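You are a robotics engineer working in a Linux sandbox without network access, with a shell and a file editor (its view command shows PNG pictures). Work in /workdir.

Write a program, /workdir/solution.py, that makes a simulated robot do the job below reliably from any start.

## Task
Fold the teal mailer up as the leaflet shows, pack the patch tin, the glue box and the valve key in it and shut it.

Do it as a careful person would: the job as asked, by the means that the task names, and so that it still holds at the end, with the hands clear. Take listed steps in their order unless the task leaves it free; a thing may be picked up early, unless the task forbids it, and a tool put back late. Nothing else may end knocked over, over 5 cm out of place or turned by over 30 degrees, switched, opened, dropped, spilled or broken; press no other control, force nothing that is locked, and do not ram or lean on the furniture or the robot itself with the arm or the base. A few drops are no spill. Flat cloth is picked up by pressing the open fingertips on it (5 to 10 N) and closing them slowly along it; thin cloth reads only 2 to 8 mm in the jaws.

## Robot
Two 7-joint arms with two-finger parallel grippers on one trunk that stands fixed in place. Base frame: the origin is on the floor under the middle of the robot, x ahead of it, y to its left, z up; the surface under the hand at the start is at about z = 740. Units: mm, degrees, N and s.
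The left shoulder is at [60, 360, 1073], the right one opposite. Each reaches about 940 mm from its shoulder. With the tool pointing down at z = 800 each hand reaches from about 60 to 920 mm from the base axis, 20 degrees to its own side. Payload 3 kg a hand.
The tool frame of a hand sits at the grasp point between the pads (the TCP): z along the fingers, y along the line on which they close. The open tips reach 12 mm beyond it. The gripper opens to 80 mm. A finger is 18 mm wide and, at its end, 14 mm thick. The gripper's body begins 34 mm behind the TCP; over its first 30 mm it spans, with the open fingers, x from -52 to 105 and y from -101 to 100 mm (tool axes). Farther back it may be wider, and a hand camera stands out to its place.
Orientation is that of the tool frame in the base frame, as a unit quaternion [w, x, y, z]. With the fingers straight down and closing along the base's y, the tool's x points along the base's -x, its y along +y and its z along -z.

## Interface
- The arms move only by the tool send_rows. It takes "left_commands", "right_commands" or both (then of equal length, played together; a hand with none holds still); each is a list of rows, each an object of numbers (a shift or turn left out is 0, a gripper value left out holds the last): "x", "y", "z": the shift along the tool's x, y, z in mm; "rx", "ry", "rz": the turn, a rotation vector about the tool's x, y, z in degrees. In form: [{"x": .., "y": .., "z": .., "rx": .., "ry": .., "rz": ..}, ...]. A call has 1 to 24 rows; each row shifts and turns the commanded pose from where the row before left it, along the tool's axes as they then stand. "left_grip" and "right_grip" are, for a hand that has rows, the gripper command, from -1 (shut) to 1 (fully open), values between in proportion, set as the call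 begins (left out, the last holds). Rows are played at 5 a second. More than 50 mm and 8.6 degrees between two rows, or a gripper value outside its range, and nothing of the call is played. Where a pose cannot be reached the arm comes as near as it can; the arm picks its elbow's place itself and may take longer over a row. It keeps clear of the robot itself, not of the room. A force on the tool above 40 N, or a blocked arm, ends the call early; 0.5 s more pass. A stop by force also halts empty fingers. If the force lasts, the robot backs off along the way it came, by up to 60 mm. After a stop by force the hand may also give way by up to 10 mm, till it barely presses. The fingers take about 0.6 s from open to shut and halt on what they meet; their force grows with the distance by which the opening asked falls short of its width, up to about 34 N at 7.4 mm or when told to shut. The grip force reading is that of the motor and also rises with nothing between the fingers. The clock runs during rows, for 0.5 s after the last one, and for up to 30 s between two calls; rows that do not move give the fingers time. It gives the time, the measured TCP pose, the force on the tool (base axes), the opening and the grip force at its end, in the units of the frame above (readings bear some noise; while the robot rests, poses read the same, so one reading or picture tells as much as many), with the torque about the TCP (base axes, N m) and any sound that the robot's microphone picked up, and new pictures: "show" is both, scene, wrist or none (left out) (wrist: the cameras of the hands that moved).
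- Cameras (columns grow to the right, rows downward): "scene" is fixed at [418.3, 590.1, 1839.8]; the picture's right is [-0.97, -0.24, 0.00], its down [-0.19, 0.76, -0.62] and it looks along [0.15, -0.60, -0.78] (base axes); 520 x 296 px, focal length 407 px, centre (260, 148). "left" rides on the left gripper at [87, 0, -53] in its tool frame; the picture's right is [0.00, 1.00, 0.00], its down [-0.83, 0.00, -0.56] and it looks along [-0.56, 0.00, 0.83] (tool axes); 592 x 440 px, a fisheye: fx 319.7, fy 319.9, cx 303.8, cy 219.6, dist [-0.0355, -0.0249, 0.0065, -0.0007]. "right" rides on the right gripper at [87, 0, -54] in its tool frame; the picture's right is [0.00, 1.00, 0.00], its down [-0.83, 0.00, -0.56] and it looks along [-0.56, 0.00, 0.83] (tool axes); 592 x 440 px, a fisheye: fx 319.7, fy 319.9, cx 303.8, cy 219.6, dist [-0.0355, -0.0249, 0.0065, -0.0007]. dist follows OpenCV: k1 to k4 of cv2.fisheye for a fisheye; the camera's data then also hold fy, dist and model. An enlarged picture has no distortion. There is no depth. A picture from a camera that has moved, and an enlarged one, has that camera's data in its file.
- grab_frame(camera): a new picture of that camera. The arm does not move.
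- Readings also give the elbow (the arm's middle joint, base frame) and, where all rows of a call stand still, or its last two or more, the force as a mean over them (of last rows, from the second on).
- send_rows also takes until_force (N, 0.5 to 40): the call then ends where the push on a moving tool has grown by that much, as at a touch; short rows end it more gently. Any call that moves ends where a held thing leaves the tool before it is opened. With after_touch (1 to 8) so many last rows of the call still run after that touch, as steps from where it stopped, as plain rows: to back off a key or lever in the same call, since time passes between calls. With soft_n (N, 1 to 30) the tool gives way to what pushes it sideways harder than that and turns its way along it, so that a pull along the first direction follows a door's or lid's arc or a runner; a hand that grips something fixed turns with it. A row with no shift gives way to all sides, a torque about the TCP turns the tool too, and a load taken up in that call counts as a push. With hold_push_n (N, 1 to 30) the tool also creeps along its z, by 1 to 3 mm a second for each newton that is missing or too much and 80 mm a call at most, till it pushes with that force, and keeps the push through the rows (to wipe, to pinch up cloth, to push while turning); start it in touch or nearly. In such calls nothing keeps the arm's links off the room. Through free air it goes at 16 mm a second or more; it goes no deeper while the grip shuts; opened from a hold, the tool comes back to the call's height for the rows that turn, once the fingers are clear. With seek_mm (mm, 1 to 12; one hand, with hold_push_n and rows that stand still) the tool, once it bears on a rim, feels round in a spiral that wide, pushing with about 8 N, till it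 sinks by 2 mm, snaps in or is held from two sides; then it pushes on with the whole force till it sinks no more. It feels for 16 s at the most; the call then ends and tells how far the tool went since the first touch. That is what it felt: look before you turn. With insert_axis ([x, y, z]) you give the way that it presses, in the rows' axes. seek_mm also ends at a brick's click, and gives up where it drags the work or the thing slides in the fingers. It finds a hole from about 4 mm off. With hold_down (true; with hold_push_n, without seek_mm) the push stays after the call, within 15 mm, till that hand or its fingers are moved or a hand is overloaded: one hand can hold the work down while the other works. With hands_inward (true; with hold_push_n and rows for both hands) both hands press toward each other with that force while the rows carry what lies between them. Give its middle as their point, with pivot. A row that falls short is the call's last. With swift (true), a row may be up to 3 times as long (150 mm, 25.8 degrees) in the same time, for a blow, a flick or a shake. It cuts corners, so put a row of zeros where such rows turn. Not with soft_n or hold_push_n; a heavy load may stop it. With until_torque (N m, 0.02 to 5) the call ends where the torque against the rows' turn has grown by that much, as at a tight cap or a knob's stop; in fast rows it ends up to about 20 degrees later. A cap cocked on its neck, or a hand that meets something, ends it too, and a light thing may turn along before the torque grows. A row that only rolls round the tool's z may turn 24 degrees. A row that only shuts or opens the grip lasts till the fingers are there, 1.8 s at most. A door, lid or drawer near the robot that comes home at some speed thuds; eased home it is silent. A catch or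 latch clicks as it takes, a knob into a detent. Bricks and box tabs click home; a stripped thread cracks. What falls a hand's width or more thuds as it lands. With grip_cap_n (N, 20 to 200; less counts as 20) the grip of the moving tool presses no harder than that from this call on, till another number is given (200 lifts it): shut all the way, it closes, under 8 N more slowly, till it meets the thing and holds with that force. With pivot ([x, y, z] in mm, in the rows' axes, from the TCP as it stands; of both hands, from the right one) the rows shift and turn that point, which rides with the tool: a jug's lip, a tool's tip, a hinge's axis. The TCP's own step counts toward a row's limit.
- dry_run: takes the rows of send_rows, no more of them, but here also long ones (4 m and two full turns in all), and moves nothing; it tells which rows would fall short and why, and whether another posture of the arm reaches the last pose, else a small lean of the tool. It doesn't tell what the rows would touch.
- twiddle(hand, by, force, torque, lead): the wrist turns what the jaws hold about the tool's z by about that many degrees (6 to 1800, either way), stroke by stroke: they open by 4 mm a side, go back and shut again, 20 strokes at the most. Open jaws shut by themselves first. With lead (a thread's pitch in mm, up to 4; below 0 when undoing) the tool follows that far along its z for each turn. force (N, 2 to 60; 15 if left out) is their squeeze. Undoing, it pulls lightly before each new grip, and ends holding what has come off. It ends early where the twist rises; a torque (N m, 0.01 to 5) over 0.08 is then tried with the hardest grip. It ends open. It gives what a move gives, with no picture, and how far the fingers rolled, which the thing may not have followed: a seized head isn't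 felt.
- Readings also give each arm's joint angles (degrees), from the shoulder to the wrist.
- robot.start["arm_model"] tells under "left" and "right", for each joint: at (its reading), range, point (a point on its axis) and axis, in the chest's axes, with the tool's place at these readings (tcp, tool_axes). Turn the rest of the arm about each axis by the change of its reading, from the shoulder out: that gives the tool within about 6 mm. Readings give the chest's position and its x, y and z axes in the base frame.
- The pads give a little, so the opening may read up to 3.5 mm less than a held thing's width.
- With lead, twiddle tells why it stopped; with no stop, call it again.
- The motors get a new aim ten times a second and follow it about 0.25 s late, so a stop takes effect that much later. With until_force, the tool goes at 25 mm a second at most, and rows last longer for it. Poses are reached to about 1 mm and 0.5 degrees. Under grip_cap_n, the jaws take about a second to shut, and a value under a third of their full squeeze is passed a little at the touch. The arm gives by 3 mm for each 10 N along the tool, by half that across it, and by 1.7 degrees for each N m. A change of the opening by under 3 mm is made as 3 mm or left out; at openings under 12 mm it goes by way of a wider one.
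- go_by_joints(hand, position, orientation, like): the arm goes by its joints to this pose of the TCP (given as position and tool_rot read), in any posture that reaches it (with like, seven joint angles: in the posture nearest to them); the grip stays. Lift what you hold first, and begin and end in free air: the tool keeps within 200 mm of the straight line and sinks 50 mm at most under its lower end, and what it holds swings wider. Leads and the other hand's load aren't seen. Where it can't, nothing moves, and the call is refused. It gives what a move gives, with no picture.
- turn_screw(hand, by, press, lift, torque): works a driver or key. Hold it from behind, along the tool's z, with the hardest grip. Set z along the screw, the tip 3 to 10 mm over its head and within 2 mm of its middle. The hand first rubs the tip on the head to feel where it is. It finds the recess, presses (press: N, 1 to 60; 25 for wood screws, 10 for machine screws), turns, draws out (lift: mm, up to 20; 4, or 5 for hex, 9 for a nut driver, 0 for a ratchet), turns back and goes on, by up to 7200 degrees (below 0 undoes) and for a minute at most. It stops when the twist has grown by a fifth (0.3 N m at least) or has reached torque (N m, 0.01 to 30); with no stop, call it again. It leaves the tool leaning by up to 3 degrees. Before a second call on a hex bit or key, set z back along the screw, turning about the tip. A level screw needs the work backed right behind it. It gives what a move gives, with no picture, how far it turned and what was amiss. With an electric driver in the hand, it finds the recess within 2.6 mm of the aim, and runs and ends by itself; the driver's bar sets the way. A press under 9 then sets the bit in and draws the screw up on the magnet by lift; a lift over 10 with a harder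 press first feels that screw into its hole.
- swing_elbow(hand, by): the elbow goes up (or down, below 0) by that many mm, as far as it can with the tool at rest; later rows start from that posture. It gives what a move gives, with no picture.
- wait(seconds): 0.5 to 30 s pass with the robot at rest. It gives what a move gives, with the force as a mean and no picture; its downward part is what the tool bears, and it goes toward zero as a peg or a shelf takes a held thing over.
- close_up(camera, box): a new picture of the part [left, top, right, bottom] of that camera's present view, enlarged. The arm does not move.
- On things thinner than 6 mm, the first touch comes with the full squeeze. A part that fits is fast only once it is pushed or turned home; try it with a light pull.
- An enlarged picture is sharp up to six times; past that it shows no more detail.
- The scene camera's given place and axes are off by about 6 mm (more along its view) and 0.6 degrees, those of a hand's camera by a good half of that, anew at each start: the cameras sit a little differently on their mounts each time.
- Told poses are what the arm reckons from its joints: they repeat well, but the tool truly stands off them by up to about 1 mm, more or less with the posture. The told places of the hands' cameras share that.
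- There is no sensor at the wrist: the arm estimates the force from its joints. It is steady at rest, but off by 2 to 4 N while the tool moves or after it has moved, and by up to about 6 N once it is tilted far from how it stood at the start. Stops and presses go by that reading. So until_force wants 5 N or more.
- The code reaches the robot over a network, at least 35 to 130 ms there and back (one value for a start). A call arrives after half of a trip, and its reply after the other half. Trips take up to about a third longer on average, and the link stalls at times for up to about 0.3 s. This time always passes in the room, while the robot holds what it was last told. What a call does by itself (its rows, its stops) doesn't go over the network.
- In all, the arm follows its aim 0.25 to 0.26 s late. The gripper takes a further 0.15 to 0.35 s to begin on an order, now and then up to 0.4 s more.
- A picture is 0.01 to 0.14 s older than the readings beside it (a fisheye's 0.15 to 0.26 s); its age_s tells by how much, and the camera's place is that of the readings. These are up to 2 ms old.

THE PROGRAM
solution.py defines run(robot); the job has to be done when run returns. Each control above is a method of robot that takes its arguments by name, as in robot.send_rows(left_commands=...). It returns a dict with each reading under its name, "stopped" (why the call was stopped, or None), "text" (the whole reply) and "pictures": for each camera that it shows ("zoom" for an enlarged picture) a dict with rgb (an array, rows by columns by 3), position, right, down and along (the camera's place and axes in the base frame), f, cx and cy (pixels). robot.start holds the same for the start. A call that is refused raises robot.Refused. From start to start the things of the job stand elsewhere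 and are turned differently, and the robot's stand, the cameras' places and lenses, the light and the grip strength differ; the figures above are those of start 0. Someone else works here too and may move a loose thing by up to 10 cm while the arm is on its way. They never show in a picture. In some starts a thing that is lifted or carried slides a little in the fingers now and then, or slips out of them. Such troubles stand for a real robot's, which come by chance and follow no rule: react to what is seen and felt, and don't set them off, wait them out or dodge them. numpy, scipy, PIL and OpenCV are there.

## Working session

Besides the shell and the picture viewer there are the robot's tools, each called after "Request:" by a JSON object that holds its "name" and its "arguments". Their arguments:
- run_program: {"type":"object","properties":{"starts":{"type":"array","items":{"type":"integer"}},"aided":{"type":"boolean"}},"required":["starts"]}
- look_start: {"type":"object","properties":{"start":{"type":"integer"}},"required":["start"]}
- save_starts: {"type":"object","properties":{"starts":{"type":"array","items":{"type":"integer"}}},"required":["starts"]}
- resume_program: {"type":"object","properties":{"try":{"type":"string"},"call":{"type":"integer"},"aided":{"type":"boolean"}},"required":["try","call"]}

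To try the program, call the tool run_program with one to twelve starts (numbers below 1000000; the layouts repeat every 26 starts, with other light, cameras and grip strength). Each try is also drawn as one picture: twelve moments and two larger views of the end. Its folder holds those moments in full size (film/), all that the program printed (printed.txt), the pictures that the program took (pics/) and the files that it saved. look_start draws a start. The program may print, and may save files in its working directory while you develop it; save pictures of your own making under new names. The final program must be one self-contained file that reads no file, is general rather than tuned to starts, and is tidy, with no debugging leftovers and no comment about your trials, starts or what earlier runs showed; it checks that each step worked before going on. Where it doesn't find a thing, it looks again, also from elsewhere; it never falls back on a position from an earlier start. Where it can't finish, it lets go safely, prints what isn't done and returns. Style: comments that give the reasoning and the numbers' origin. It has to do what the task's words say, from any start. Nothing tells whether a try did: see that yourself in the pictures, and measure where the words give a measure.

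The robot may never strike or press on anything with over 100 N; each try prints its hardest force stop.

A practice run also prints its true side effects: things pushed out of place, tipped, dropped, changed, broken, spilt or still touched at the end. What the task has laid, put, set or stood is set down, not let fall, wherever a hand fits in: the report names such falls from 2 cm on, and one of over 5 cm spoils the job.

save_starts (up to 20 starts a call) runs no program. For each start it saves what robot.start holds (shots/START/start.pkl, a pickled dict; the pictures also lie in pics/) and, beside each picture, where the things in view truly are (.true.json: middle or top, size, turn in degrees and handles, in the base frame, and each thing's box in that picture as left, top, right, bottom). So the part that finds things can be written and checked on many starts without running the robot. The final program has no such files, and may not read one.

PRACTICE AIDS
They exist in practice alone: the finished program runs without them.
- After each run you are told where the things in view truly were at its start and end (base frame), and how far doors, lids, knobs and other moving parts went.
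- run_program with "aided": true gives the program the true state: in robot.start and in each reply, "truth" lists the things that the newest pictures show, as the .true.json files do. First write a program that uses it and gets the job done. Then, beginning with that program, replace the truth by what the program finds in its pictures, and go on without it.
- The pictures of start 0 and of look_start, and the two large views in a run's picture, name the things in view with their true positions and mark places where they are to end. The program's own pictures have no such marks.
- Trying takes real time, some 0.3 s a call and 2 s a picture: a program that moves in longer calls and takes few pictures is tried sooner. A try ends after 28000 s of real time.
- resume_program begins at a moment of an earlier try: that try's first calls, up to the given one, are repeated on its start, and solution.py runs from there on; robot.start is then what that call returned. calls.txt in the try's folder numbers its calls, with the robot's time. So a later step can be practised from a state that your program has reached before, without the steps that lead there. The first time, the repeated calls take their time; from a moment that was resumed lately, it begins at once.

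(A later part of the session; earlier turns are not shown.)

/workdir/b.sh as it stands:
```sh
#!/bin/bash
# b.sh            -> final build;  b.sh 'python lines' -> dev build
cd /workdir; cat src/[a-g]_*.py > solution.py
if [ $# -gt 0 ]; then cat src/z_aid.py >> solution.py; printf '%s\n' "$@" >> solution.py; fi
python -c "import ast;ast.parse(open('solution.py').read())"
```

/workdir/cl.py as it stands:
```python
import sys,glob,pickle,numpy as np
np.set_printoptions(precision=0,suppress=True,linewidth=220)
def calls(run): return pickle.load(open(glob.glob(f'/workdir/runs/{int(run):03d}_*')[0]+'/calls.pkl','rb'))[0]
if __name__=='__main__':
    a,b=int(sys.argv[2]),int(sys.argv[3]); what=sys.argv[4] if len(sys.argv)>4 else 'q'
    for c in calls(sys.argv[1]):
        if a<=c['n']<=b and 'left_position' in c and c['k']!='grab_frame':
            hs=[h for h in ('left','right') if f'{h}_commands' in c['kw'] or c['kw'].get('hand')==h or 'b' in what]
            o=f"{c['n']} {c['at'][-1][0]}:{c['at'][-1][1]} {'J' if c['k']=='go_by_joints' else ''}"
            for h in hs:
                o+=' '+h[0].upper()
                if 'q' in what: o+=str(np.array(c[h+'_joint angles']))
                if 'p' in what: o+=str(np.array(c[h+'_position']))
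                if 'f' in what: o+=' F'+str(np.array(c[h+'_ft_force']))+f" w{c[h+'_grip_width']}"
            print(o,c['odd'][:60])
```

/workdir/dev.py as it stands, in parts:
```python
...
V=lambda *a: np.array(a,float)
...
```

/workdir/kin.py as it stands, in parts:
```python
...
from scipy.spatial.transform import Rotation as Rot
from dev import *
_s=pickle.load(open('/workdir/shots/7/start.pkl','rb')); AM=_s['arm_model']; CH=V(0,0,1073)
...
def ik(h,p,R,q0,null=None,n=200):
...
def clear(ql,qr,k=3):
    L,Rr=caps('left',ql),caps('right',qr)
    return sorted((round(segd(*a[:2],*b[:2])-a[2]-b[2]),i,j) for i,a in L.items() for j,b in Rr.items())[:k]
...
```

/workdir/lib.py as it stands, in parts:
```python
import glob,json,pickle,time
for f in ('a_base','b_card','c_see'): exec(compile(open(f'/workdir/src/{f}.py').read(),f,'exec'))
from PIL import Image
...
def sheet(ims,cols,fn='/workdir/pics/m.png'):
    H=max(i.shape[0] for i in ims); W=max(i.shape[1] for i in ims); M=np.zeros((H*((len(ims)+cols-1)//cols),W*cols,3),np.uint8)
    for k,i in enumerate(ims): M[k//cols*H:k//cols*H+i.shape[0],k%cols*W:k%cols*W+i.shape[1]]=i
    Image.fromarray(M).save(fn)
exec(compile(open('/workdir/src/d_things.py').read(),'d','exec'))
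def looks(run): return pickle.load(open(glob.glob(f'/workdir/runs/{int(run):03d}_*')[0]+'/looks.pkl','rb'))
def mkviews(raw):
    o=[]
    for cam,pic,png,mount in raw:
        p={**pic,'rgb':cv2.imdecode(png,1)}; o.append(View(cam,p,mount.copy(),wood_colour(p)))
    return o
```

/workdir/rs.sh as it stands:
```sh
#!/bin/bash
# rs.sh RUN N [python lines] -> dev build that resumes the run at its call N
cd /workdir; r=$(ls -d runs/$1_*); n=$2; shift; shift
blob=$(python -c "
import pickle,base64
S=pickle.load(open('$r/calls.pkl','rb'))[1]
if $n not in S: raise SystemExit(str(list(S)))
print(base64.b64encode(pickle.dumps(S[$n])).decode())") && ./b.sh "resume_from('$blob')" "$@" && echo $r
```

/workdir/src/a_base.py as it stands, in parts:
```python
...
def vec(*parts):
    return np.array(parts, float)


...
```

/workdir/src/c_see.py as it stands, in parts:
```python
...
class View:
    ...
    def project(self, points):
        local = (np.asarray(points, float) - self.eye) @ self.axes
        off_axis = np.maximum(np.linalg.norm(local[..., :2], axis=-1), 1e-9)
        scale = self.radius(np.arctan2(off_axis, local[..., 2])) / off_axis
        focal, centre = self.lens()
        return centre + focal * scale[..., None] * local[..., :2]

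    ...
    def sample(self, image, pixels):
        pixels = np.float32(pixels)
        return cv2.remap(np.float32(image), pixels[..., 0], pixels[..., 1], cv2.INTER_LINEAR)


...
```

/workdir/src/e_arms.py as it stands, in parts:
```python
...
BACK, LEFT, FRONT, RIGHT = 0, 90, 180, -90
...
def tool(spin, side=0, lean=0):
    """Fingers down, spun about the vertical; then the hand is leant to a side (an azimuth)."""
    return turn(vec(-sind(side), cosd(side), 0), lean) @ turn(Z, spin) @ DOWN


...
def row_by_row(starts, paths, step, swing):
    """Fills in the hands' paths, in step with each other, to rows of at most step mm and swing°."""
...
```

```bash
cd /workdir && sed -i "s|glob.glob(f'/workdir/runs/{int(run):03d}_\*')\[0\]|rd(run)|" cl.py lib.py && cat > rdp.py <<'E'
import glob
def rd(run):
    r,_,s=str(run).partition('.')
    return glob.glob(f'/workdir/runs/{int(r):03d}_start{s or "*"}')[0]
E
sed -i '1i from rdp import rd' cl.py lib.py; sed -i 's|r=$(ls -d runs/$1_\*)|r=$(python -c "from rdp import rd;print(rd(\x27$1\x27))")|' rs.sh; python cl.py 61.15 129 168 qp; python cl.py 61.1 107 110 qp; python -c "
from cl import *
import pickle
print([c for c in calls('61.15') if c['n']==165][0].keys())"
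```

```text
129 withdraw:782 J L[  6. -13.   0. 152.  24.  37. -83.][488. 290. 970.] 
130 withdraw:782 J R[  6. -13.   1. 152.  25.  37. -83.][ 488. -290.  970.] 
131 pictures_of_mailer:1083  L[ 14. -13.  14. 143.  22.  40. -58.][ 476.  115. 1029.] R[ 14. -13.  15. 143.  22.  40. -58.][ 476. -115. 1029.] 
134 pictures_of_mailer:1086  L[  7. -13.  -1. 152.  24.  37. -83.][488. 291. 970.] R[  7. -13.  -0. 152.  25.  37. -83.][ 488. -290.  970.] 
135 withdraw:782 J R[ 20.  -6.   8. 151. 102. -15. -78.][ 490. -288.  970.] 
136 come_to:786  R[ 84.  13. -14. 169.  67. -33.   4.][ 330. -148.  860.] 
137 withdraw:782 J L[  14.   -7.   -6.  141.    1.   53. -172.][490. 293. 970.] 
138 come_to:786  L[  28.   37.    5.   98.    1.   52. -148.][600.   3. 850.] 
139 press:793  L[  28.   46.    6.   97.    0.   44. -148.][599.   3. 764.] 
140 press:794  L[  28.   47.    6.   96.   -0.   43. -148.][599.   2. 756.] 
141 crease_lid_up:1186  R[ 85.  48. -15. 140.  58. -27.  19.][376. -27. 722.] 
142 crease_lid_up:1187  R[ 82.  48. -16. 138.  54. -26.  19.][406. -28. 723.] 
143 crease_lid_up:1188  R[108.  39. -47. 141.  65.  -6.   5.][445. -27. 840.] 
144 crease_lid_up:1189  R[ 85.  44. -19. 139.  58. -24.  15.][406. -27. 750.] 
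145 crease_lid_up:1190  R[ 90.  43. -18. 142.  62. -25.  16.][367. -28. 750.] 
146 crease_lid_up:1191  R[134.  44. -60. 149.  73.   2.  11.][366. -27. 850.] 
147 lift:802  L[  27.   46.    6.   97.   -0.   44. -148.][599.   3. 763.] 
148 lift:803  L[  27.   37.    6.   99.    1.   51. -148.][598.   3. 847.] 
149 withdraw:776  L[   8.   -7.    0.  141.    2.   53. -173.][490. 293. 970.] 
150 withdraw:782 J L[  2. -13.   4. 151.  25.  37. -84.][490. 293. 970.] 
151 withdraw:776  R[ 125.   54. -100.  158.   98.   33.  -52.][ 490. -288.  970.] 
152 withdraw:782 J R[  5. -12.   2. 151.  25.  37. -83.][ 491. -287.  970.] 
153 pictures_of_mailer:1083  L[ 11. -13.  17. 143.  23.  40. -58.][ 478.  118. 1028.] R[ 13. -13.  15. 142.  22.  40. -57.][ 478. -112. 1028.] 
156 pictures_of_mailer:1086  L[  4. -13.   2. 151.  25.  37. -83.][490. 293. 970.] R[  6. -13.   0. 151.  25.  36. -83.][ 490. -287.  969.] 
157 withdraw:782 J R[ 19.  -6.   8. 150. 104. -15. -81.][ 492. -288.  970.] 
158 come_to:786  R[ 84.  12. -15. 169.  66. -32.   4.][ 332. -149.  860.] 
159 withdraw:782 J L[  11.   -5.   -2.  139.    2.   57. -172.][490. 292. 970.] 
160 come_to:786  L[  27.   29.    7.  111.    3.   49. -149.][543.  24. 850.] 
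161 press:793  L[  27.   38.    7.  111.    2.   41. -148.][537.  24. 770.] 
162 press:794  L[  28.   40.    6.  110.    3.   39. -149.][538.  23. 756.] 
163 fold_front_wall:1207  R[ 84.  47. -14. 140.  58. -28.  19.][376. -28. 723.] 
164 fold_front_wall:1208  R[ 80.  48. -15. 138.  54. -27.  18.][406. -29. 723.] 
165 fold_front_wall:1209  R[ 85.  41. -28. 135.  58. -16.   7.][471. -28. 790.] right hand out of reach, approached as far as the arm can: r
166 let_go:1144  R[ 84.  41. -27. 135.  58. -16.   7.][471. -27. 790.] 
167 let_go:1145  R[100.  38. -39. 140.  64. -10.   5.][447. -28. 824.] right hand out of reach, approached as far as the arm can: r
168 let_go:1144  L[  28.   40.    6.  110.    3.   39. -149.][541.  23. 756.] 
107 pictures_of_mailer:1086  L[ -5. -32.  15. 167.  34.  42. -89.][393. 291. 970.] R[ -5. -35.  15. 169.  35.  42. -86.][ 383. -289.  970.] 
108 withdraw:782 J R[ -39.  -42.   35.  170. -109.  -24.  119.][ 367. -293.  971.] 
109 come_to:786  R[ -38.  -45.   38.  172. -106.  -25.  119.][ 356. -282.  961.] right hand out of reach, approached as far as the arm can: r
110 withdraw:782 J L[ -1. -28.  10. 164.  30.  41. -89.][408. 285. 970.] 
dict_keys(['n', 'k', 'at', 'odd', 'kw', 'time_s', 'left_position', 'left_tool_rot', 'left_ft_force', 'left_ft_torque', 'left_grip_width', 'left_grasp_force', 'left_joint angles', 'left_elbow', 'right_position', 'right_tool_rot', 'right_ft_force', 'right_ft_torque', 'right_grip_width', 'right_grasp_force', 'right_joint angles', 'right_elbow'])
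```

```bash
cd /workdir && python cl.py 61.1 76 98 pf | cut -c1-150; cat > k2.py <<'E'
import pickle,numpy as np
for f in ('a_base','b_card','c_see','d_things','e_arms','f_poses'): exec(compile(open(f'/workdir/src/{f}.py').read(),f,'exec'))
np.set_printoptions(precision=0,suppress=True,linewidth=200)
src=open('/workdir/kin.py').read().split("if __name__")[0].replace('from dev import *','V=vec'); exec(src)
NOM=vec(0,0,0,130,0,55,0)
def follow(h,poses,q,pull=.03):
    out=[]
    for p,R in poses:
        null=NOM.copy(); null[6]=q[6]; null[0]=q[0]
        q,e=ik(h,p,R,q,None,30)
        out.append((q,e))
    return out
E
cat > t12.py <<'E'
exec(open('/workdir/k2.py').read())
from cl import calls
c=[c for c in calls('61.15') if c['n']==165][0]; print(clear(c['left_joint angles'],c['right_joint angles'],3))
import sys
for edge,y in ((350,0),(350,100),(350,150),(450,0),(450,40),(450,100),(500,0),(500,50)):
  for lean in (35,28):
    o=vec(edge+70,y,740); R=tool(0,FRONT,lean)
    start=(vec(max(490,o[0]-30),y-290,970),tool(0)); q,_=ik('right',*start,QR,NOM)
    P=[(o+vec(-150,45,60),R),(o+vec(-145,45,-17),R),(o+vec(-115,45,-17),R),(o+vec(-80,45,100),R),(o+vec(-15,45,30),R)]
    ql,_=ik('left',o+vec(20,22,15),tool(-180,BACK,11),vec(25,30,5,110,0,45,-150)); s=f'{edge} {y} {lean}'
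    for G in P:
        rows=row_by_row({'r':start},{'r':[G]},20,4)['r']; q,e=follow('right',rows,q)[-1]; start=G
        if G is not P[2] and G is not P[0]: s+=f' {q[:6]}{"!" if e>.003 else ""} {clear(ql,q,1)[0][0]}'
    print(s)
E
python t12.py; python - <<'E'
exec(open('/workdir/lib.py').read())
L=looks(60); V=mkviews(L[0]['views'])[:4]
g=np.stack(np.meshgrid(np.arange(600,-600,-2.),np.arange(500,-100,-2.)),-1)[...,::-1]
ims=[]
for v in (V[2],V[3]):
    P=np.concatenate([g,np.full(g.shape[:2]+(1,),740.)],-1); im=np.uint8(255*(v.sample(v.picture['rgb'],v.project(P))/255)**.5); im[::50,::3]=(255,0,0); im[::3,::50]=(255,0,0); ims.append(im)
sheet(ims,2)
E
```

```text
76 come_to:786  L[471. -60. 854.] F[-0.  1.  0.] w79.9 
77 press:793  L[471. -61. 761.] F[-1.  0.  0.] w79.9 
78 press:794  L[471. -61. 755.] F[-4.  4. 16.] w79.9 
79 slide:1171  L[416.   3. 756.] F[ 4. -4. 12.] w79.9 
80 slide:1172  L[415.   3. 764.] F[ 0.  1. -0.] w79.9 
81 lift:802  L[415.   4. 780.] F[ 1.  1. -2.] w79.9 
82 lift:803  L[415.   3. 874.] F[ 0.  0. -1.] w79.9 
83 withdraw:776  L[393. 290. 970.] F[ 2. -0.  0.] w79.9 
84 withdraw:782 J L[393. 291. 970.] F[0. 0. 1.] w79.9 
85 withdraw:776  R[ 383. -289.  971.] F[ 0. -2. -0.] w79.5 
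86 withdraw:782 J R[ 383. -290.  970.] F[ 2. -0.  1.] w79.5 
87 pictures_of_mailer:1083  L[ 378.  116. 1029.] F[ 1. -1.  1.] w79.9 R[ 374. -115. 1028.] F[ 2. -1.  1.] w79.5 
90 pictures_of_mailer:1086  L[393. 291. 970.] F[ 3. -1.  0.] w79.9 R[ 383. -290.  970.] F[ 2. -2. -1.] w79.5 
91 withdraw:782 J L[421. 277. 970.] F[ 1. -1.  0.] w79.9 
92 come_to:786  L[421. -15. 853.] F[ 1. -1. -1.] w79.9 
93 press:793  L[422. -15. 762.] F[ 0. -0.  1.] w79.9 
94 press:794  L[422. -15. 756.] F[-3.  3. 15.] w79.9 
95 slide:1171  L[422. -16. 756.] F[ 1. -1.  1.] w79.9 stopped in row 2 (left hand): the force on the tool passed i
96 slide:1171  L[422. -13. 756.] F[-0.  0.  0.] w79.9 stopped in row 4 (left hand): the force on the tool passed i
97 slide:1171  L[419.  -2. 755.] F[ 2. -2. 15.] w79.5 
98 slide:1172  L[420.  -1. 763.] F[ 1.  1. -2.] w79.9 
[(19, 'w6', 'l7'), (49, 'l7', 'hand'), (58, 'w6', 'hand')]
350 0 35 [ -17.   97.   69.  142. -142.  108.]! 21 [ -23.   97.   85.  144. -130.  109.] 10 [ -25.   97.   75.  135. -138.   98.] -65
350 0 28 [113.  45. -44. 142. -37.  -4.] 12 [108.  23. -51. 144. -43.  10.] -2 [ 92.  39. -41. 135. -39.  -0.] -54
350 100 35 [113.  50. -40. 125. -32.  11.] 37 [109.  33. -44. 128. -36.  18.] 12 [ 97.  47. -39. 119. -33.  10.] -67
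350 100 28 [ 98.  44. -29. 124. -40.  13.] 10 [ 90.  27. -27. 127. -39.  22.] -1 [ 82.  41. -26. 118. -37.  14.] -71
350 150 35 [105.  50. -32. 115. -35.  18.] 39 [100.  35. -34. 118. -36.  25.] 12 [ 91.  48. -32. 109. -34.  17.] -73
350 150 28 [ 90.  45. -19. 114. -43.  21.] 11 [ 82.  31. -17. 117. -39.  28.] -2 [ 76.  44. -17. 108. -39.  22.] -81
450 0 35 [ -22.   96.   69.  134. -140.   95.] 38 [ -27.   91.   84.  134. -129.   97.] 12 [ -26.   94.   76.  123. -136.   87.] -59
450 0 28 [ 95.  47. -41. 132. -50.  -4.] 11 [ 79.  25. -32. 133. -49.  11.] 0 [ 69.  40. -29. 122. -45.   4.] -55
450 40 35 [104.  53. -45. 128. -41.  -1.] 37 [ 95.  33. -44. 129. -45.  10.] 14 [ 82.  48. -38. 117. -42.   3.] -60
450 40 28 [ 88.  45. -33. 126. -52.   4.] 10 [ 74.  27. -25. 127. -46.  16.] 3 [ 66.  42. -23. 116. -44.   9.] -60
450 100 35 [ 95.  51. -35. 117. -44.  10.] 38 [ 86.  35. -33. 118. -43.  18.] 14 [ 77.  49. -30. 107. -41.  12.] -65
450 100 28 [ 76.  44. -18. 115. -55.  16.] 11 [ 65.  31. -11. 116. -47.  24.] 1 [ 60.  45. -12. 105. -46.  19.] -71
500 0 35 [ -20.   87.   68.  128. -135.   85.] 37 [ -26.   81.   80.  127. -123.   85.] 12 [ -23.   86.   73.  115. -130.   77.] -61
500 0 28 [ 83.  47. -37. 126. -57.  -2.] 10 [ 65.  27. -23. 127. -50.  13.] 2 [ 57.  42. -21. 114. -47.   7.] -53
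500 50 35 [ 93.  53. -41. 120. -48.   1.] 38 [ 81.  35. -35. 121. -47.  12.] 15 [ 71.  49. -31. 108. -44.   7.] -58
500 50 28 [ 73.  44. -23. 118. -60.   9.] 10 [ 59.  30. -13. 119. -49.  19.] 5 [ 54.  45. -13. 106. -48.  15.] -61
```

View /workdir/pics/m.png

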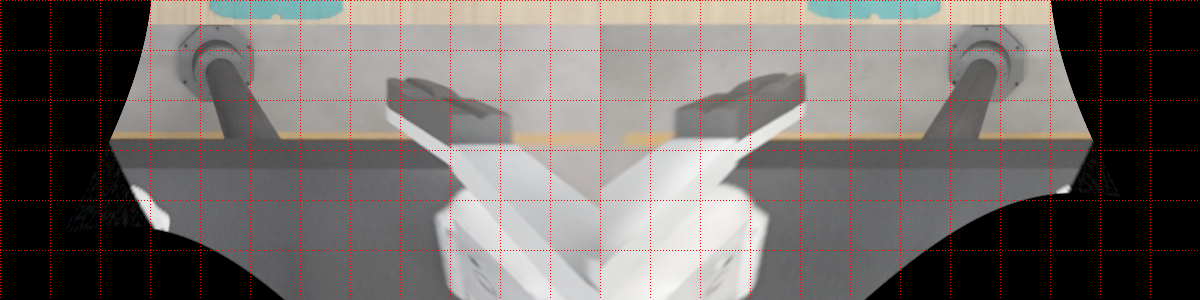

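```bash
cd /workdir && cat > t13.py <<'E'
exec(open('/workdir/k2.py').read())
from cl import calls
C={c['n']:c for c in calls('61.15')}
for n in (141,143,146,163,165,167,186,188): print(n,clear(C[n]['left_joint angles'],C[n]['right_joint angles'],3))
print(clear([6,45,28,109,-22,41,-133],[87,48,-45,136,-12,-15,70]))
def pose(c,h):
    w,x,y,z=c[h+'_tool_rot']; return vec(*c[h+'_position']),Rotation.from_quat([x,y,z,w]).as_matrix()
def rows(c0,c,h):
    p,R=pose(c0,h); o=[]
    for r in c['kw'][h+'_commands']:
        p=p+R@vec(r['x'],r['y'],r['z']); R=R@Rotation.from_rotvec([r['rx'],r['ry'],r['rz']],degrees=True).as_matrix(); o.append((p,R))
    return o
for n,h in ((131,'left'),(136,'right'),(138,'left'),(141,'right'),(143,'right'),(144,'right'),(146,'right'),(149,'left'),(151,'right')):
    q0=vec(*C[n-1][h+'_joint angles']); q=follow(h,rows(C[n-1],C[n],h),q0)[-1][0]; print(n,h,q0,'sim',vec(*C[n][h+'_joint angles']),'mine',q)
E
python t13.py
```

```text
141 [(104, 'elbow', 'fore'), (165, 'elbow', 'elbow'), (166, 'w6', 'l7')]
143 [(46, 'w6', 'l7'), (55, 'w6', 'hand'), (79, 'fore2', 'hand')]
146 [(118, 'w6', 'l7'), (119, 'w6', 'hand'), (142, 'fore2', 'hand')]
163 [(100, 'elbow', 'fore'), (129, 'w6', 'l7'), (153, 'hand', 'hand')]
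165 [(19, 'w6', 'l7'), (49, 'l7', 'hand'), (58, 'w6', 'hand')]
167 [(18, 'w6', 'l7'), (35, 'w6', 'hand'), (50, 'fore2', 'hand')]
186 [(18, 'w6', 'l7'), (46, 'l7', 'hand'), (55, 'hand', 'hand')]
188 [(18, 'w6', 'l7'), (35, 'w6', 'hand'), (51, 'fore2', 'hand')]
[(21, 'w6', 'l7'), (24, 'l7', 'hand'), (26, 'hand', 'hand')]
131 left [  6. -13.   0. 152.  24.  37. -83.] sim [ 14. -13.  14. 143.  22.  40. -58.] mine [ 14. -13.  15. 143.  22.  40. -58.]
136 right [ 20.  -6.   8. 151. 102. -15. -78.] sim [ 84.  13. -14. 169.  67. -33.   4.] mine [ 68.  13.   1. 168.  69. -31.   1.]
138 left [  14.   -7.   -6.  141.    1.   53. -172.] sim [  28.   37.    5.   98.    1.   52. -148.] mine [  29.   36.    4.   99.    3.   52. -149.]
141 right [ 83.  12. -14. 169.  67. -33.   4.] sim [ 85.  48. -15. 140.  58. -27.  19.] mine [ 80.  47. -11. 139.  61. -30.  14.]
143 right [ 82.  48. -16. 138.  54. -26.  19.] sim [108.  39. -47. 141.  65.  -6.   5.] mine [108.  39. -47. 141.  66.  -6.   5.]
144 right [108.  39. -47. 141.  65.  -6.   5.] sim [ 85.  44. -19. 139.  58. -24.  15.] mine [ 85.  44. -19. 139.  58. -24.  14.]
146 right [ 90.  43. -18. 142.  62. -25.  16.] sim [134.  44. -60. 149.  73.   2.  11.] mine [134.  45. -60. 149.  74.   3.  10.]
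149 left [  27.   37.    6.   99.    1.   51. -148.] sim [   8.   -7.    0.  141.    2.   53. -173.] mine [   9.   -7.   -1.  141.    1.   54. -172.]
151 right [133.  44. -59. 149.  73.   2.  11.] sim [ 125.   54. -100.  158.   98.   33.  -52.] mine [ 76. -10. -47. 152.  94. -22. -73.]
```

```bash
cd /workdir && cat > t12.py <<'E'
exec(open('/workdir/k2.py').read())
import itertools,sys
def trial(edge,y,spin,vw,lean,hl,vh,ws):
    o=vec(edge+70,y,740); R=tool(ws,FRONT+ws,lean)
    start=(vec(max(490,o[0]-30),y-290,970),tool(ws)); q,_=ik('right',*start,QR,NOM)
    P=[(o+vec(-150,vw,50),R),(o+vec(-145,vw,-17),R),(o+vec(-80,vw,100),R),(o+vec(-15,vw,30),R)]
    hs=(vec(max(490,o[0]-30),y+290,970),tool(-180+spin,spin,hl)); ql,_=ik('left',*hs,vec(10,0,0,135,0,55,-160),vec(0,10,0,135,0,55,-160))
    ql=follow('left',row_by_row({'r':hs},{'r':[(o+vec(20+spin*.3,vh,15),hs[1])]},45,8)['r'],ql)[-1][0]
    j6=[];cl=[];j4=[];j1=[];bad=0
    for G in P:
        rows=row_by_row({'r':start},{'r':[G]},30,6)['r']; F=follow('right',rows,q); q,e=F[-1]; start=G; bad=max(bad,max(f[1] for f in F))
        j6+=[f[0][5] for f in F]; j4+=[f[0][3] for f in F]; j1+=[f[0][0] for f in F]; cl.append([c for c in clear(ql,q,6) if not({c[1],c[2]}<={'hand','l7','cam'})][0])
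    return f'j6 {min(j6):.0f}..{j6[-1]:.0f} j4 {max(j4):.0f} j1 {max(j1):.0f} {"!"*int(bad>.003)} {min(cl[:2])} {min(cl[2:])}'
if __name__=='__main__':
  for a in itertools.product((350,),(0,100,170),(0,25),(-45,),(30,),(14,),(30,),(0,25)): print(a,trial(*a))
  for a in itertools.product((450,),(0,60,120),(25,),(-45,),(30,),(14,),(30,),(0,25)): print(a,trial(*a))
E
python t12.py
```

```text
(350, 0, 0, -45, 30, 14, 30, 0) j6 -19..-16 j4 168 j1 8  (85, 'w6', 'w6') (18, 'w6', 'l7')
(350, 0, 0, -45, 30, 14, 30, 25) j6 -31..-31 j4 172 j1 16 ! (116, 'w6', 'l7') (43, 'w6', 'l7')
(350, 0, 25, -45, 30, 14, 30, 0) j6 -19..-16 j4 168 j1 8  (91, 'w6', 'w6') (24, 'w6', 'l7')
(350, 0, 25, -45, 30, 14, 30, 25) j6 -31..-31 j4 172 j1 16 ! (121, 'w6', 'l7') (48, 'w6', 'l7')
(350, 100, 0, -45, 30, 14, 30, 0) j6 -2..-0 j4 155 j1 118 ! (67, 'w6', 'w6') (8, 'w6', 'l7')
(350, 100, 0, -45, 30, 14, 30, 25) j6 7..60 j4 158 j1 28 ! (53, 'w6', 'w6') (28, 'w6', 'l7')
(350, 100, 25, -45, 30, 14, 30, 0) j6 -2..-0 j4 155 j1 118 ! (75, 'w6', 'w6') (15, 'w6', 'l7')
(350, 100, 25, -45, 30, 14, 30, 25) j6 7..60 j4 158 j1 28 ! (60, 'w6', 'w6') (34, 'w6', 'l7')
(350, 170, 0, -45, 30, 14, 30, 0) j6 9..10 j4 146 j1 106 ! (61, 'w6', 'w6') (3, 'w6', 'l7')
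(350, 170, 0, -45, 30, 14, 30, 25) j6 11..59 j4 148 j1 54 ! (41, 'w6', 'w6') (19, 'w6', 'l7')
(350, 170, 25, -45, 30, 14, 30, 0) j6 9..10 j4 146 j1 106 ! (72, 'w6', 'w6') (13, 'w6', 'l7')
(350, 170, 25, -45, 30, 14, 30, 25) j6 11..59 j4 148 j1 54 ! (51, 'w6', 'w6') (21, 'w6', 'w6')
(450, 0, 25, -45, 30, 14, 30, 0) j6 9..78 j4 160 j1 7 ! (82, 'w6', 'w6') (22, 'w6', 'l7')
(450, 0, 25, -45, 30, 14, 30, 25) j6 -2..33 j4 162 j1 28 ! (70, 'w6', 'w6') (45, 'w6', 'l7')
(450, 60, 25, -45, 30, 14, 30, 0) j6 14..82 j4 154 j1 31 ! (56, 'w6', 'w6') (17, 'w6', 'l7')
(450, 60, 25, -45, 30, 14, 30, 25) j6 1..36 j4 156 j1 40 ! (63, 'w6', 'w6') (38, 'w6', 'l7')
(450, 120, 25, -45, 30, 14, 30, 0) j6 0..6 j4 147 j1 95 ! (68, 'w6', 'w6') (14, 'w6', 'l7')
(450, 120, 25, -45, 30, 14, 30, 25) j6 4..36 j4 149 j1 53 ! (57, 'w6', 'w6') (32, 'w6', 'l7')
```

```bash
cd /workdir && cat > t14.py <<'E'
exec(open('/workdir/k2.py').read())
rng=np.random.default_rng(0); lim=np.array(AM['right']['range'])
for edge in (350,500):
  o=vec(edge+70,0,740); R=tool(20,200,32); p=o+vec(-150,-45,100); S={}
  for k in range(120):
    q,e=ik('right',p,R,rng.uniform(lim[:,0],lim[:,1])*.7+vec(0,0,0,40,0,0,0),None,80)
    if e<1e-3:
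        el=fk('right',q)[2][3]; key=(round(el[1]/90),round(el[2]/90),int(q[5]>0),int(q[4]>0),int(q[1]>0))
        if el[2]>1000 and abs(q[2])<110: S[key]=q
  for k in sorted(S):
    q=S[k]; st=(p,R); j=[q]; bad=0
    for G in [(o+vec(-145,-45,-17),R),(o+vec(-80,-45,100),R),(o+vec(-15,-45,30),R)]:
        F=follow('right',row_by_row({'r':st},{'r':[G]},20,6)['r'],j[-1]); j+=[f[0] for f in F]; st=G; bad=max(bad,max(f[1] for f in F))
    j=np.array(j); print(edge,q,'elbow',fk('right',q)[2][3],'margin',np.minimum(j-lim[:,0],lim[:,1]-j).min(0),'|j6|',abs(j[:,5]).min().round(),'!'*int(bad>.003))
E
python t14.py
```

```text
350 [ 136.  -83.  -99.  166. -129.   89.  105.] elbow [ 344. -520. 1096.] margin [19. 16. 43.  8. 17. 90.  8.] |j6| 71.0 
350 [ -43.   78.   82.  165. -126.   85.  107.] elbow [ 344. -512. 1128.] margin [117.  20.  82.   9.  19.  94.   4.] |j6| 68.0 
350 [ 141.  -56.  -95.  163. -119.   67.  117.] elbow [ 319. -467. 1241.] margin [15. 23. 44. 11. 20. 98.  2.] |j6| 65.0 
350 [ -39.   56.   85.  163. -119.   67.  117.] elbow [ 319. -467. 1241.] margin [118.  23.  79.  11.  20.  98.   2.] |j6| 65.0 
350 [ 128.   11.  -72.  155. -116.    9. -207.] elbow [  69. -243. 1378.] margin [36. 66. 92. 19.  9. 34.  2.] |j6| 1.0 
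350 [144.  41. -83. 167. -45. -23.  98.] elbow [ -68. -167. 1303.] margin [ 20.  43.  81.   7. 119.   2.  19.] |j6| 23.0 !
350 [161.  54. -67. 157. 112.  18. -26.] elbow [-174. -198. 1234.] margin [  3.  22.  94.  17.  28.  51. 145.] |j6| 18.0 
350 [-36. -33. 104. 170. -16. -20.  73.] elbow [ -44. -184. 1328.] margin [ 77.  45.  27.   4. 147.   2.  40.] |j6| 20.0 !
350 [142.  30. -72. 171.  -6. -20.  64.] elbow [ -36. -187. 1333.] margin [ 22.  46.  92.   3. 148.   2.  45.] |j6| 20.0 !
350 [137.  32. -61. 144. 162.  -4. -98.] elbow [ -38. -172. 1321.] margin [ 27.  45. 103.  30.   2.  29. 111.] |j6| 0.0 
500 [ 127.  -97. -101.  151. -134.   85.   80.] elbow [ 312. -560. 1019.] margin [31.  2. 47. 23. 16. 94. 34.] |j6| 68.0 
500 [ -21.   25.   56.  143. -115.   26.  117.] elbow [ 248. -359. 1340.] margin [133.  44. 102.  31.  29.  59.   2.] |j6| 26.0 
500 [  84.   25.  -42.  130. -162.   -3. -168.] elbow [ 133. -178. 1334.] margin [ 80.  58. 122.  44.   2.  27.  29.] |j6| 1.0 
500 [  95.   29.  -43.  130.  155.   -3. -115.] elbow [  98. -151. 1321.] margin [ 69.  50. 121.  44.   2.  28.  94.] |j6| 0.0 
500 [  68.   19.  -31.  135. -132.    2. -207.] elbow [ 161. -220. 1350.] margin [ 96.  59. 133.  39.  14.  29.   2.] |j6| 1.0 
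500 [103.  32. -47. 134. 137.   1. -91.] elbow [  70. -138. 1312.] margin [ 61.  44. 117.  40.  15.  34. 118.] |j6| 1.0 
500 [-36. -97. 105. 148. 121.  59. -29.] elbow [-147. -115. 1013.] margin [ 99.   2.  44.  26.  29.  80. 148.] |j6| 47.0 
500 [144.  97. -75. 148. 121.  59. -29.] elbow [-147. -115. 1013.] margin [ 20.   2.  87.  26.  29.  80. 148.] |j6| 47.0 
500 [-38. -89. 106. 147. 119.  53. -32.] elbow [-141. -103. 1056.] margin [ 99.   2.  44.  27.  29.  80. 151.] |j6| 47.0 
500 [138.  77. -73. 145. 117.  43. -38.] elbow [-122.  -92. 1118.] margin [ 26.   9.  89.  29.  30.  73. 157.] |j6| 40.0 
500 [-44. -72. 108. 145. 116.  38. -41.] elbow [-108.  -90. 1149.] margin [ 94.  14.  42.  29.  30.  70. 160.] |j6| 37.0 
500 [135.  69. -71. 144. 116.  35. -43.] elbow [-100.  -90. 1164.] margin [ 29.  16.  91.  30.  29.  68. 160.] |j6| 35.0 
500 [-73. -43. 109. 149. -53. -29.  89.] elbow [  67. -113. 1287.] margin [ 45.  47.  16.  25. 111.   2.  30.] |j6| 19.0 !
500 [107.  45. -72. 149. -55. -31.  92.] elbow [  62. -107. 1279.] margin [ 57.  47.  92.  25. 109.   2.  27.] |j6| 19.0 !
```

```bash
cd /workdir && cat > t12.py <<'E'
exec(open('/workdir/k2.py').read())
import itertools,sys
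def trial(edge,y,spin,vw,lean,hl,vh,ws,like=None,show=False):
    o=vec(edge+70,y,740); R=tool(ws,FRONT+ws,lean)
    start=(o+vec(-150,vw,100),R); q,e=ik('right',*start,like,like)
    P=[(o+vec(-145,vw,-17),R),(o+vec(-115,vw,-17),R),(o+vec(-80,vw,100),R),(o+vec(-115,vw,10),R),(o+vec(-15,vw,30),R)]
    hs=(vec(max(490,o[0]-30),y+290,970),tool(-180+spin,spin,hl)); ql,_=ik('left',*hs,vec(10,0,0,135,0,55,-160),vec(0,10,0,135,0,55,-160))
    ql=follow('left',row_by_row({'r':hs},{'r':[(o+vec(20+spin*.3,vh,15),hs[1])]},45,8)['r'],ql)[-1][0]
    J=[q];cl=[];bad=e; lim=np.array(AM['right']['range'])
    for G in P:
        rows=row_by_row({'r':start},{'r':[G]},20,6)['r']; F=follow('right',rows,q); q,e=F[-1]; start=G; bad=max(bad,max(f[1] for f in F))
        J+=[f[0] for f in F]; cl.append([c for c in clear(ql,q,6) if not({c[1],c[2]}<={'hand','l7','cam'})][0])
    J=np.array(J)
    return f'{J[0]} m{np.minimum(J-lim[:,0],lim[:,1]-J).min(0)[3:]} j6>{abs(J[:,5]).min():.0f} {"!"*int(bad>.003)} {min(cl[:2])[0]} {min(cl[2:])}'
if __name__=='__main__':
  for edge,y in ((350,0),(350,60),(450,0),(500,0)):
    for ws in (0,12,20):
      for like in (vec(-39,56,85,160,-119,67,100),): print(edge,y,ws,trial(edge,y,20,-50,31,15,30,ws,like))
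  for edge,y in ((350,120),(350,180),(450,60),(450,120),(500,60)):
    for ws in (12,25):
      for like in (vec(70,20,-15,140,90,15,-40),): print(edge,y,ws,trial(edge,y,20,-50,31,15,30,ws,like))
E
python t12.py
```

```text
350 0 0 [ -37.   94.   83.  163. -124.  109.  117.] m[11. 17. 68.  2.] j6>93 ! 72 (31, 'w6', 'l7')
350 0 12 [ -40.   71.   84.  164. -119.   83.  117.] m[10. 20. 91.  2.] j6>76 ! 74 (44, 'w6', 'l7')
350 0 20 [ -41.   60.   85.  164. -119.   69.  115.] m[10. 21. 95.  2.] j6>62  71 (51, 'w6', 'l7')
350 60 0 [ -25.   97.   85.  153. -124.  113.  117.] m[21. 23. 66.  2.] j6>95 ! 58 (26, 'w6', 'l7')
350 60 12 [ -27.   76.   84.  154. -117.   89.  117.] m[20. 24. 86.  2.] j6>82 ! 66 (37, 'w6', 'l7')
350 60 20 [ -28.   61.   82.  155. -115.   72.  116.] m[ 19.  26. 100.   2.] j6>67  62 (43, 'w6', 'l7')
450 0 0 [ -41.   68.   83.  152. -115.   80.  117.] m[22. 26. 93.  2.] j6>77 ! 75 (29, 'w6', 'l7')
450 0 12 [ -43.   61.   81.  153. -118.   66.  110.] m[21. 29. 88.  2.] j6>55  72 (41, 'w6', 'l7')
450 0 20 [ -46.   61.   80.  154. -121.   61.  102.] m[20. 25. 83.  9.] j6>50  81 (48, 'w6', 'l7')
500 0 0 [ -40.   62.   80.  146. -113.   71.  115.] m[ 28.  32. 100.   2.] j6>67  74 (29, 'w6', 'l7')
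500 0 12 [ -44.   62.   79.  147. -118.   63.  104.] m[27. 29. 86.  8.] j6>53  82 (40, 'w6', 'l7')
500 0 20 [ -46.   62.   78.  148. -120.   58.   96.] m[26. 26. 81. 16.] j6>48  91 (47, 'w6', 'l7')
350 120 12 [ 87.  30.  -2. 126. 114. -31. -47.] m[ 35.  50.   2. 109.] j6>0 ! 128 (31, 'w6', 'l7')
350 120 25 [ 92.  26.  -7. 136.  94. -24. -37.] m[ 34.  70.   2. 116.] j6>10  130 (40, 'w6', 'l7')
350 180 12 [ 88.  38.  -5. 108. 129. -31. -65.] m[ 66.  30.   2. 132.] j6>23 ! 128 (-14, 'w6', 'w6')
350 180 25 [ 81.  33.   4. 118. 110. -30. -58.] m[ 44.  54.   3. 126.] j6>0  130 (35, 'w6', 'l7')
450 60 12 [ 83.  27. -13. 136.  96. -21. -39.] m[ 33.  68.   3. 114.] j6>7  129 (35, 'w6', 'l7')
450 60 25 [116.  35. -49. 136. 119.   1. -66.] m[ 38.  26.  34. 140.] j6>1  115 (14, 'w6', 'w6')
450 120 12 [126.  46. -55. 136.  68.   7.   5.] m[ 38.  59.  24. 114.] j6>0  128 (31, 'w6', 'l7')
450 120 25 [ 83.  29. -12. 129.  93. -17. -47.] m[ 40.  71.   3. 129.] j6>8  130 (40, 'w6', 'l7')
500 60 12 [ 74.  29. -11. 129.  99. -20. -49.] m[ 39.  65.   4. 123.] j6>4  129 (35, 'w6', 'l7')
500 60 25 [104.  34. -43. 131. 115.   1. -69.] m[ 43.  29.  34. 134.] j6>1  106 (13, 'w6', 'w6')
```

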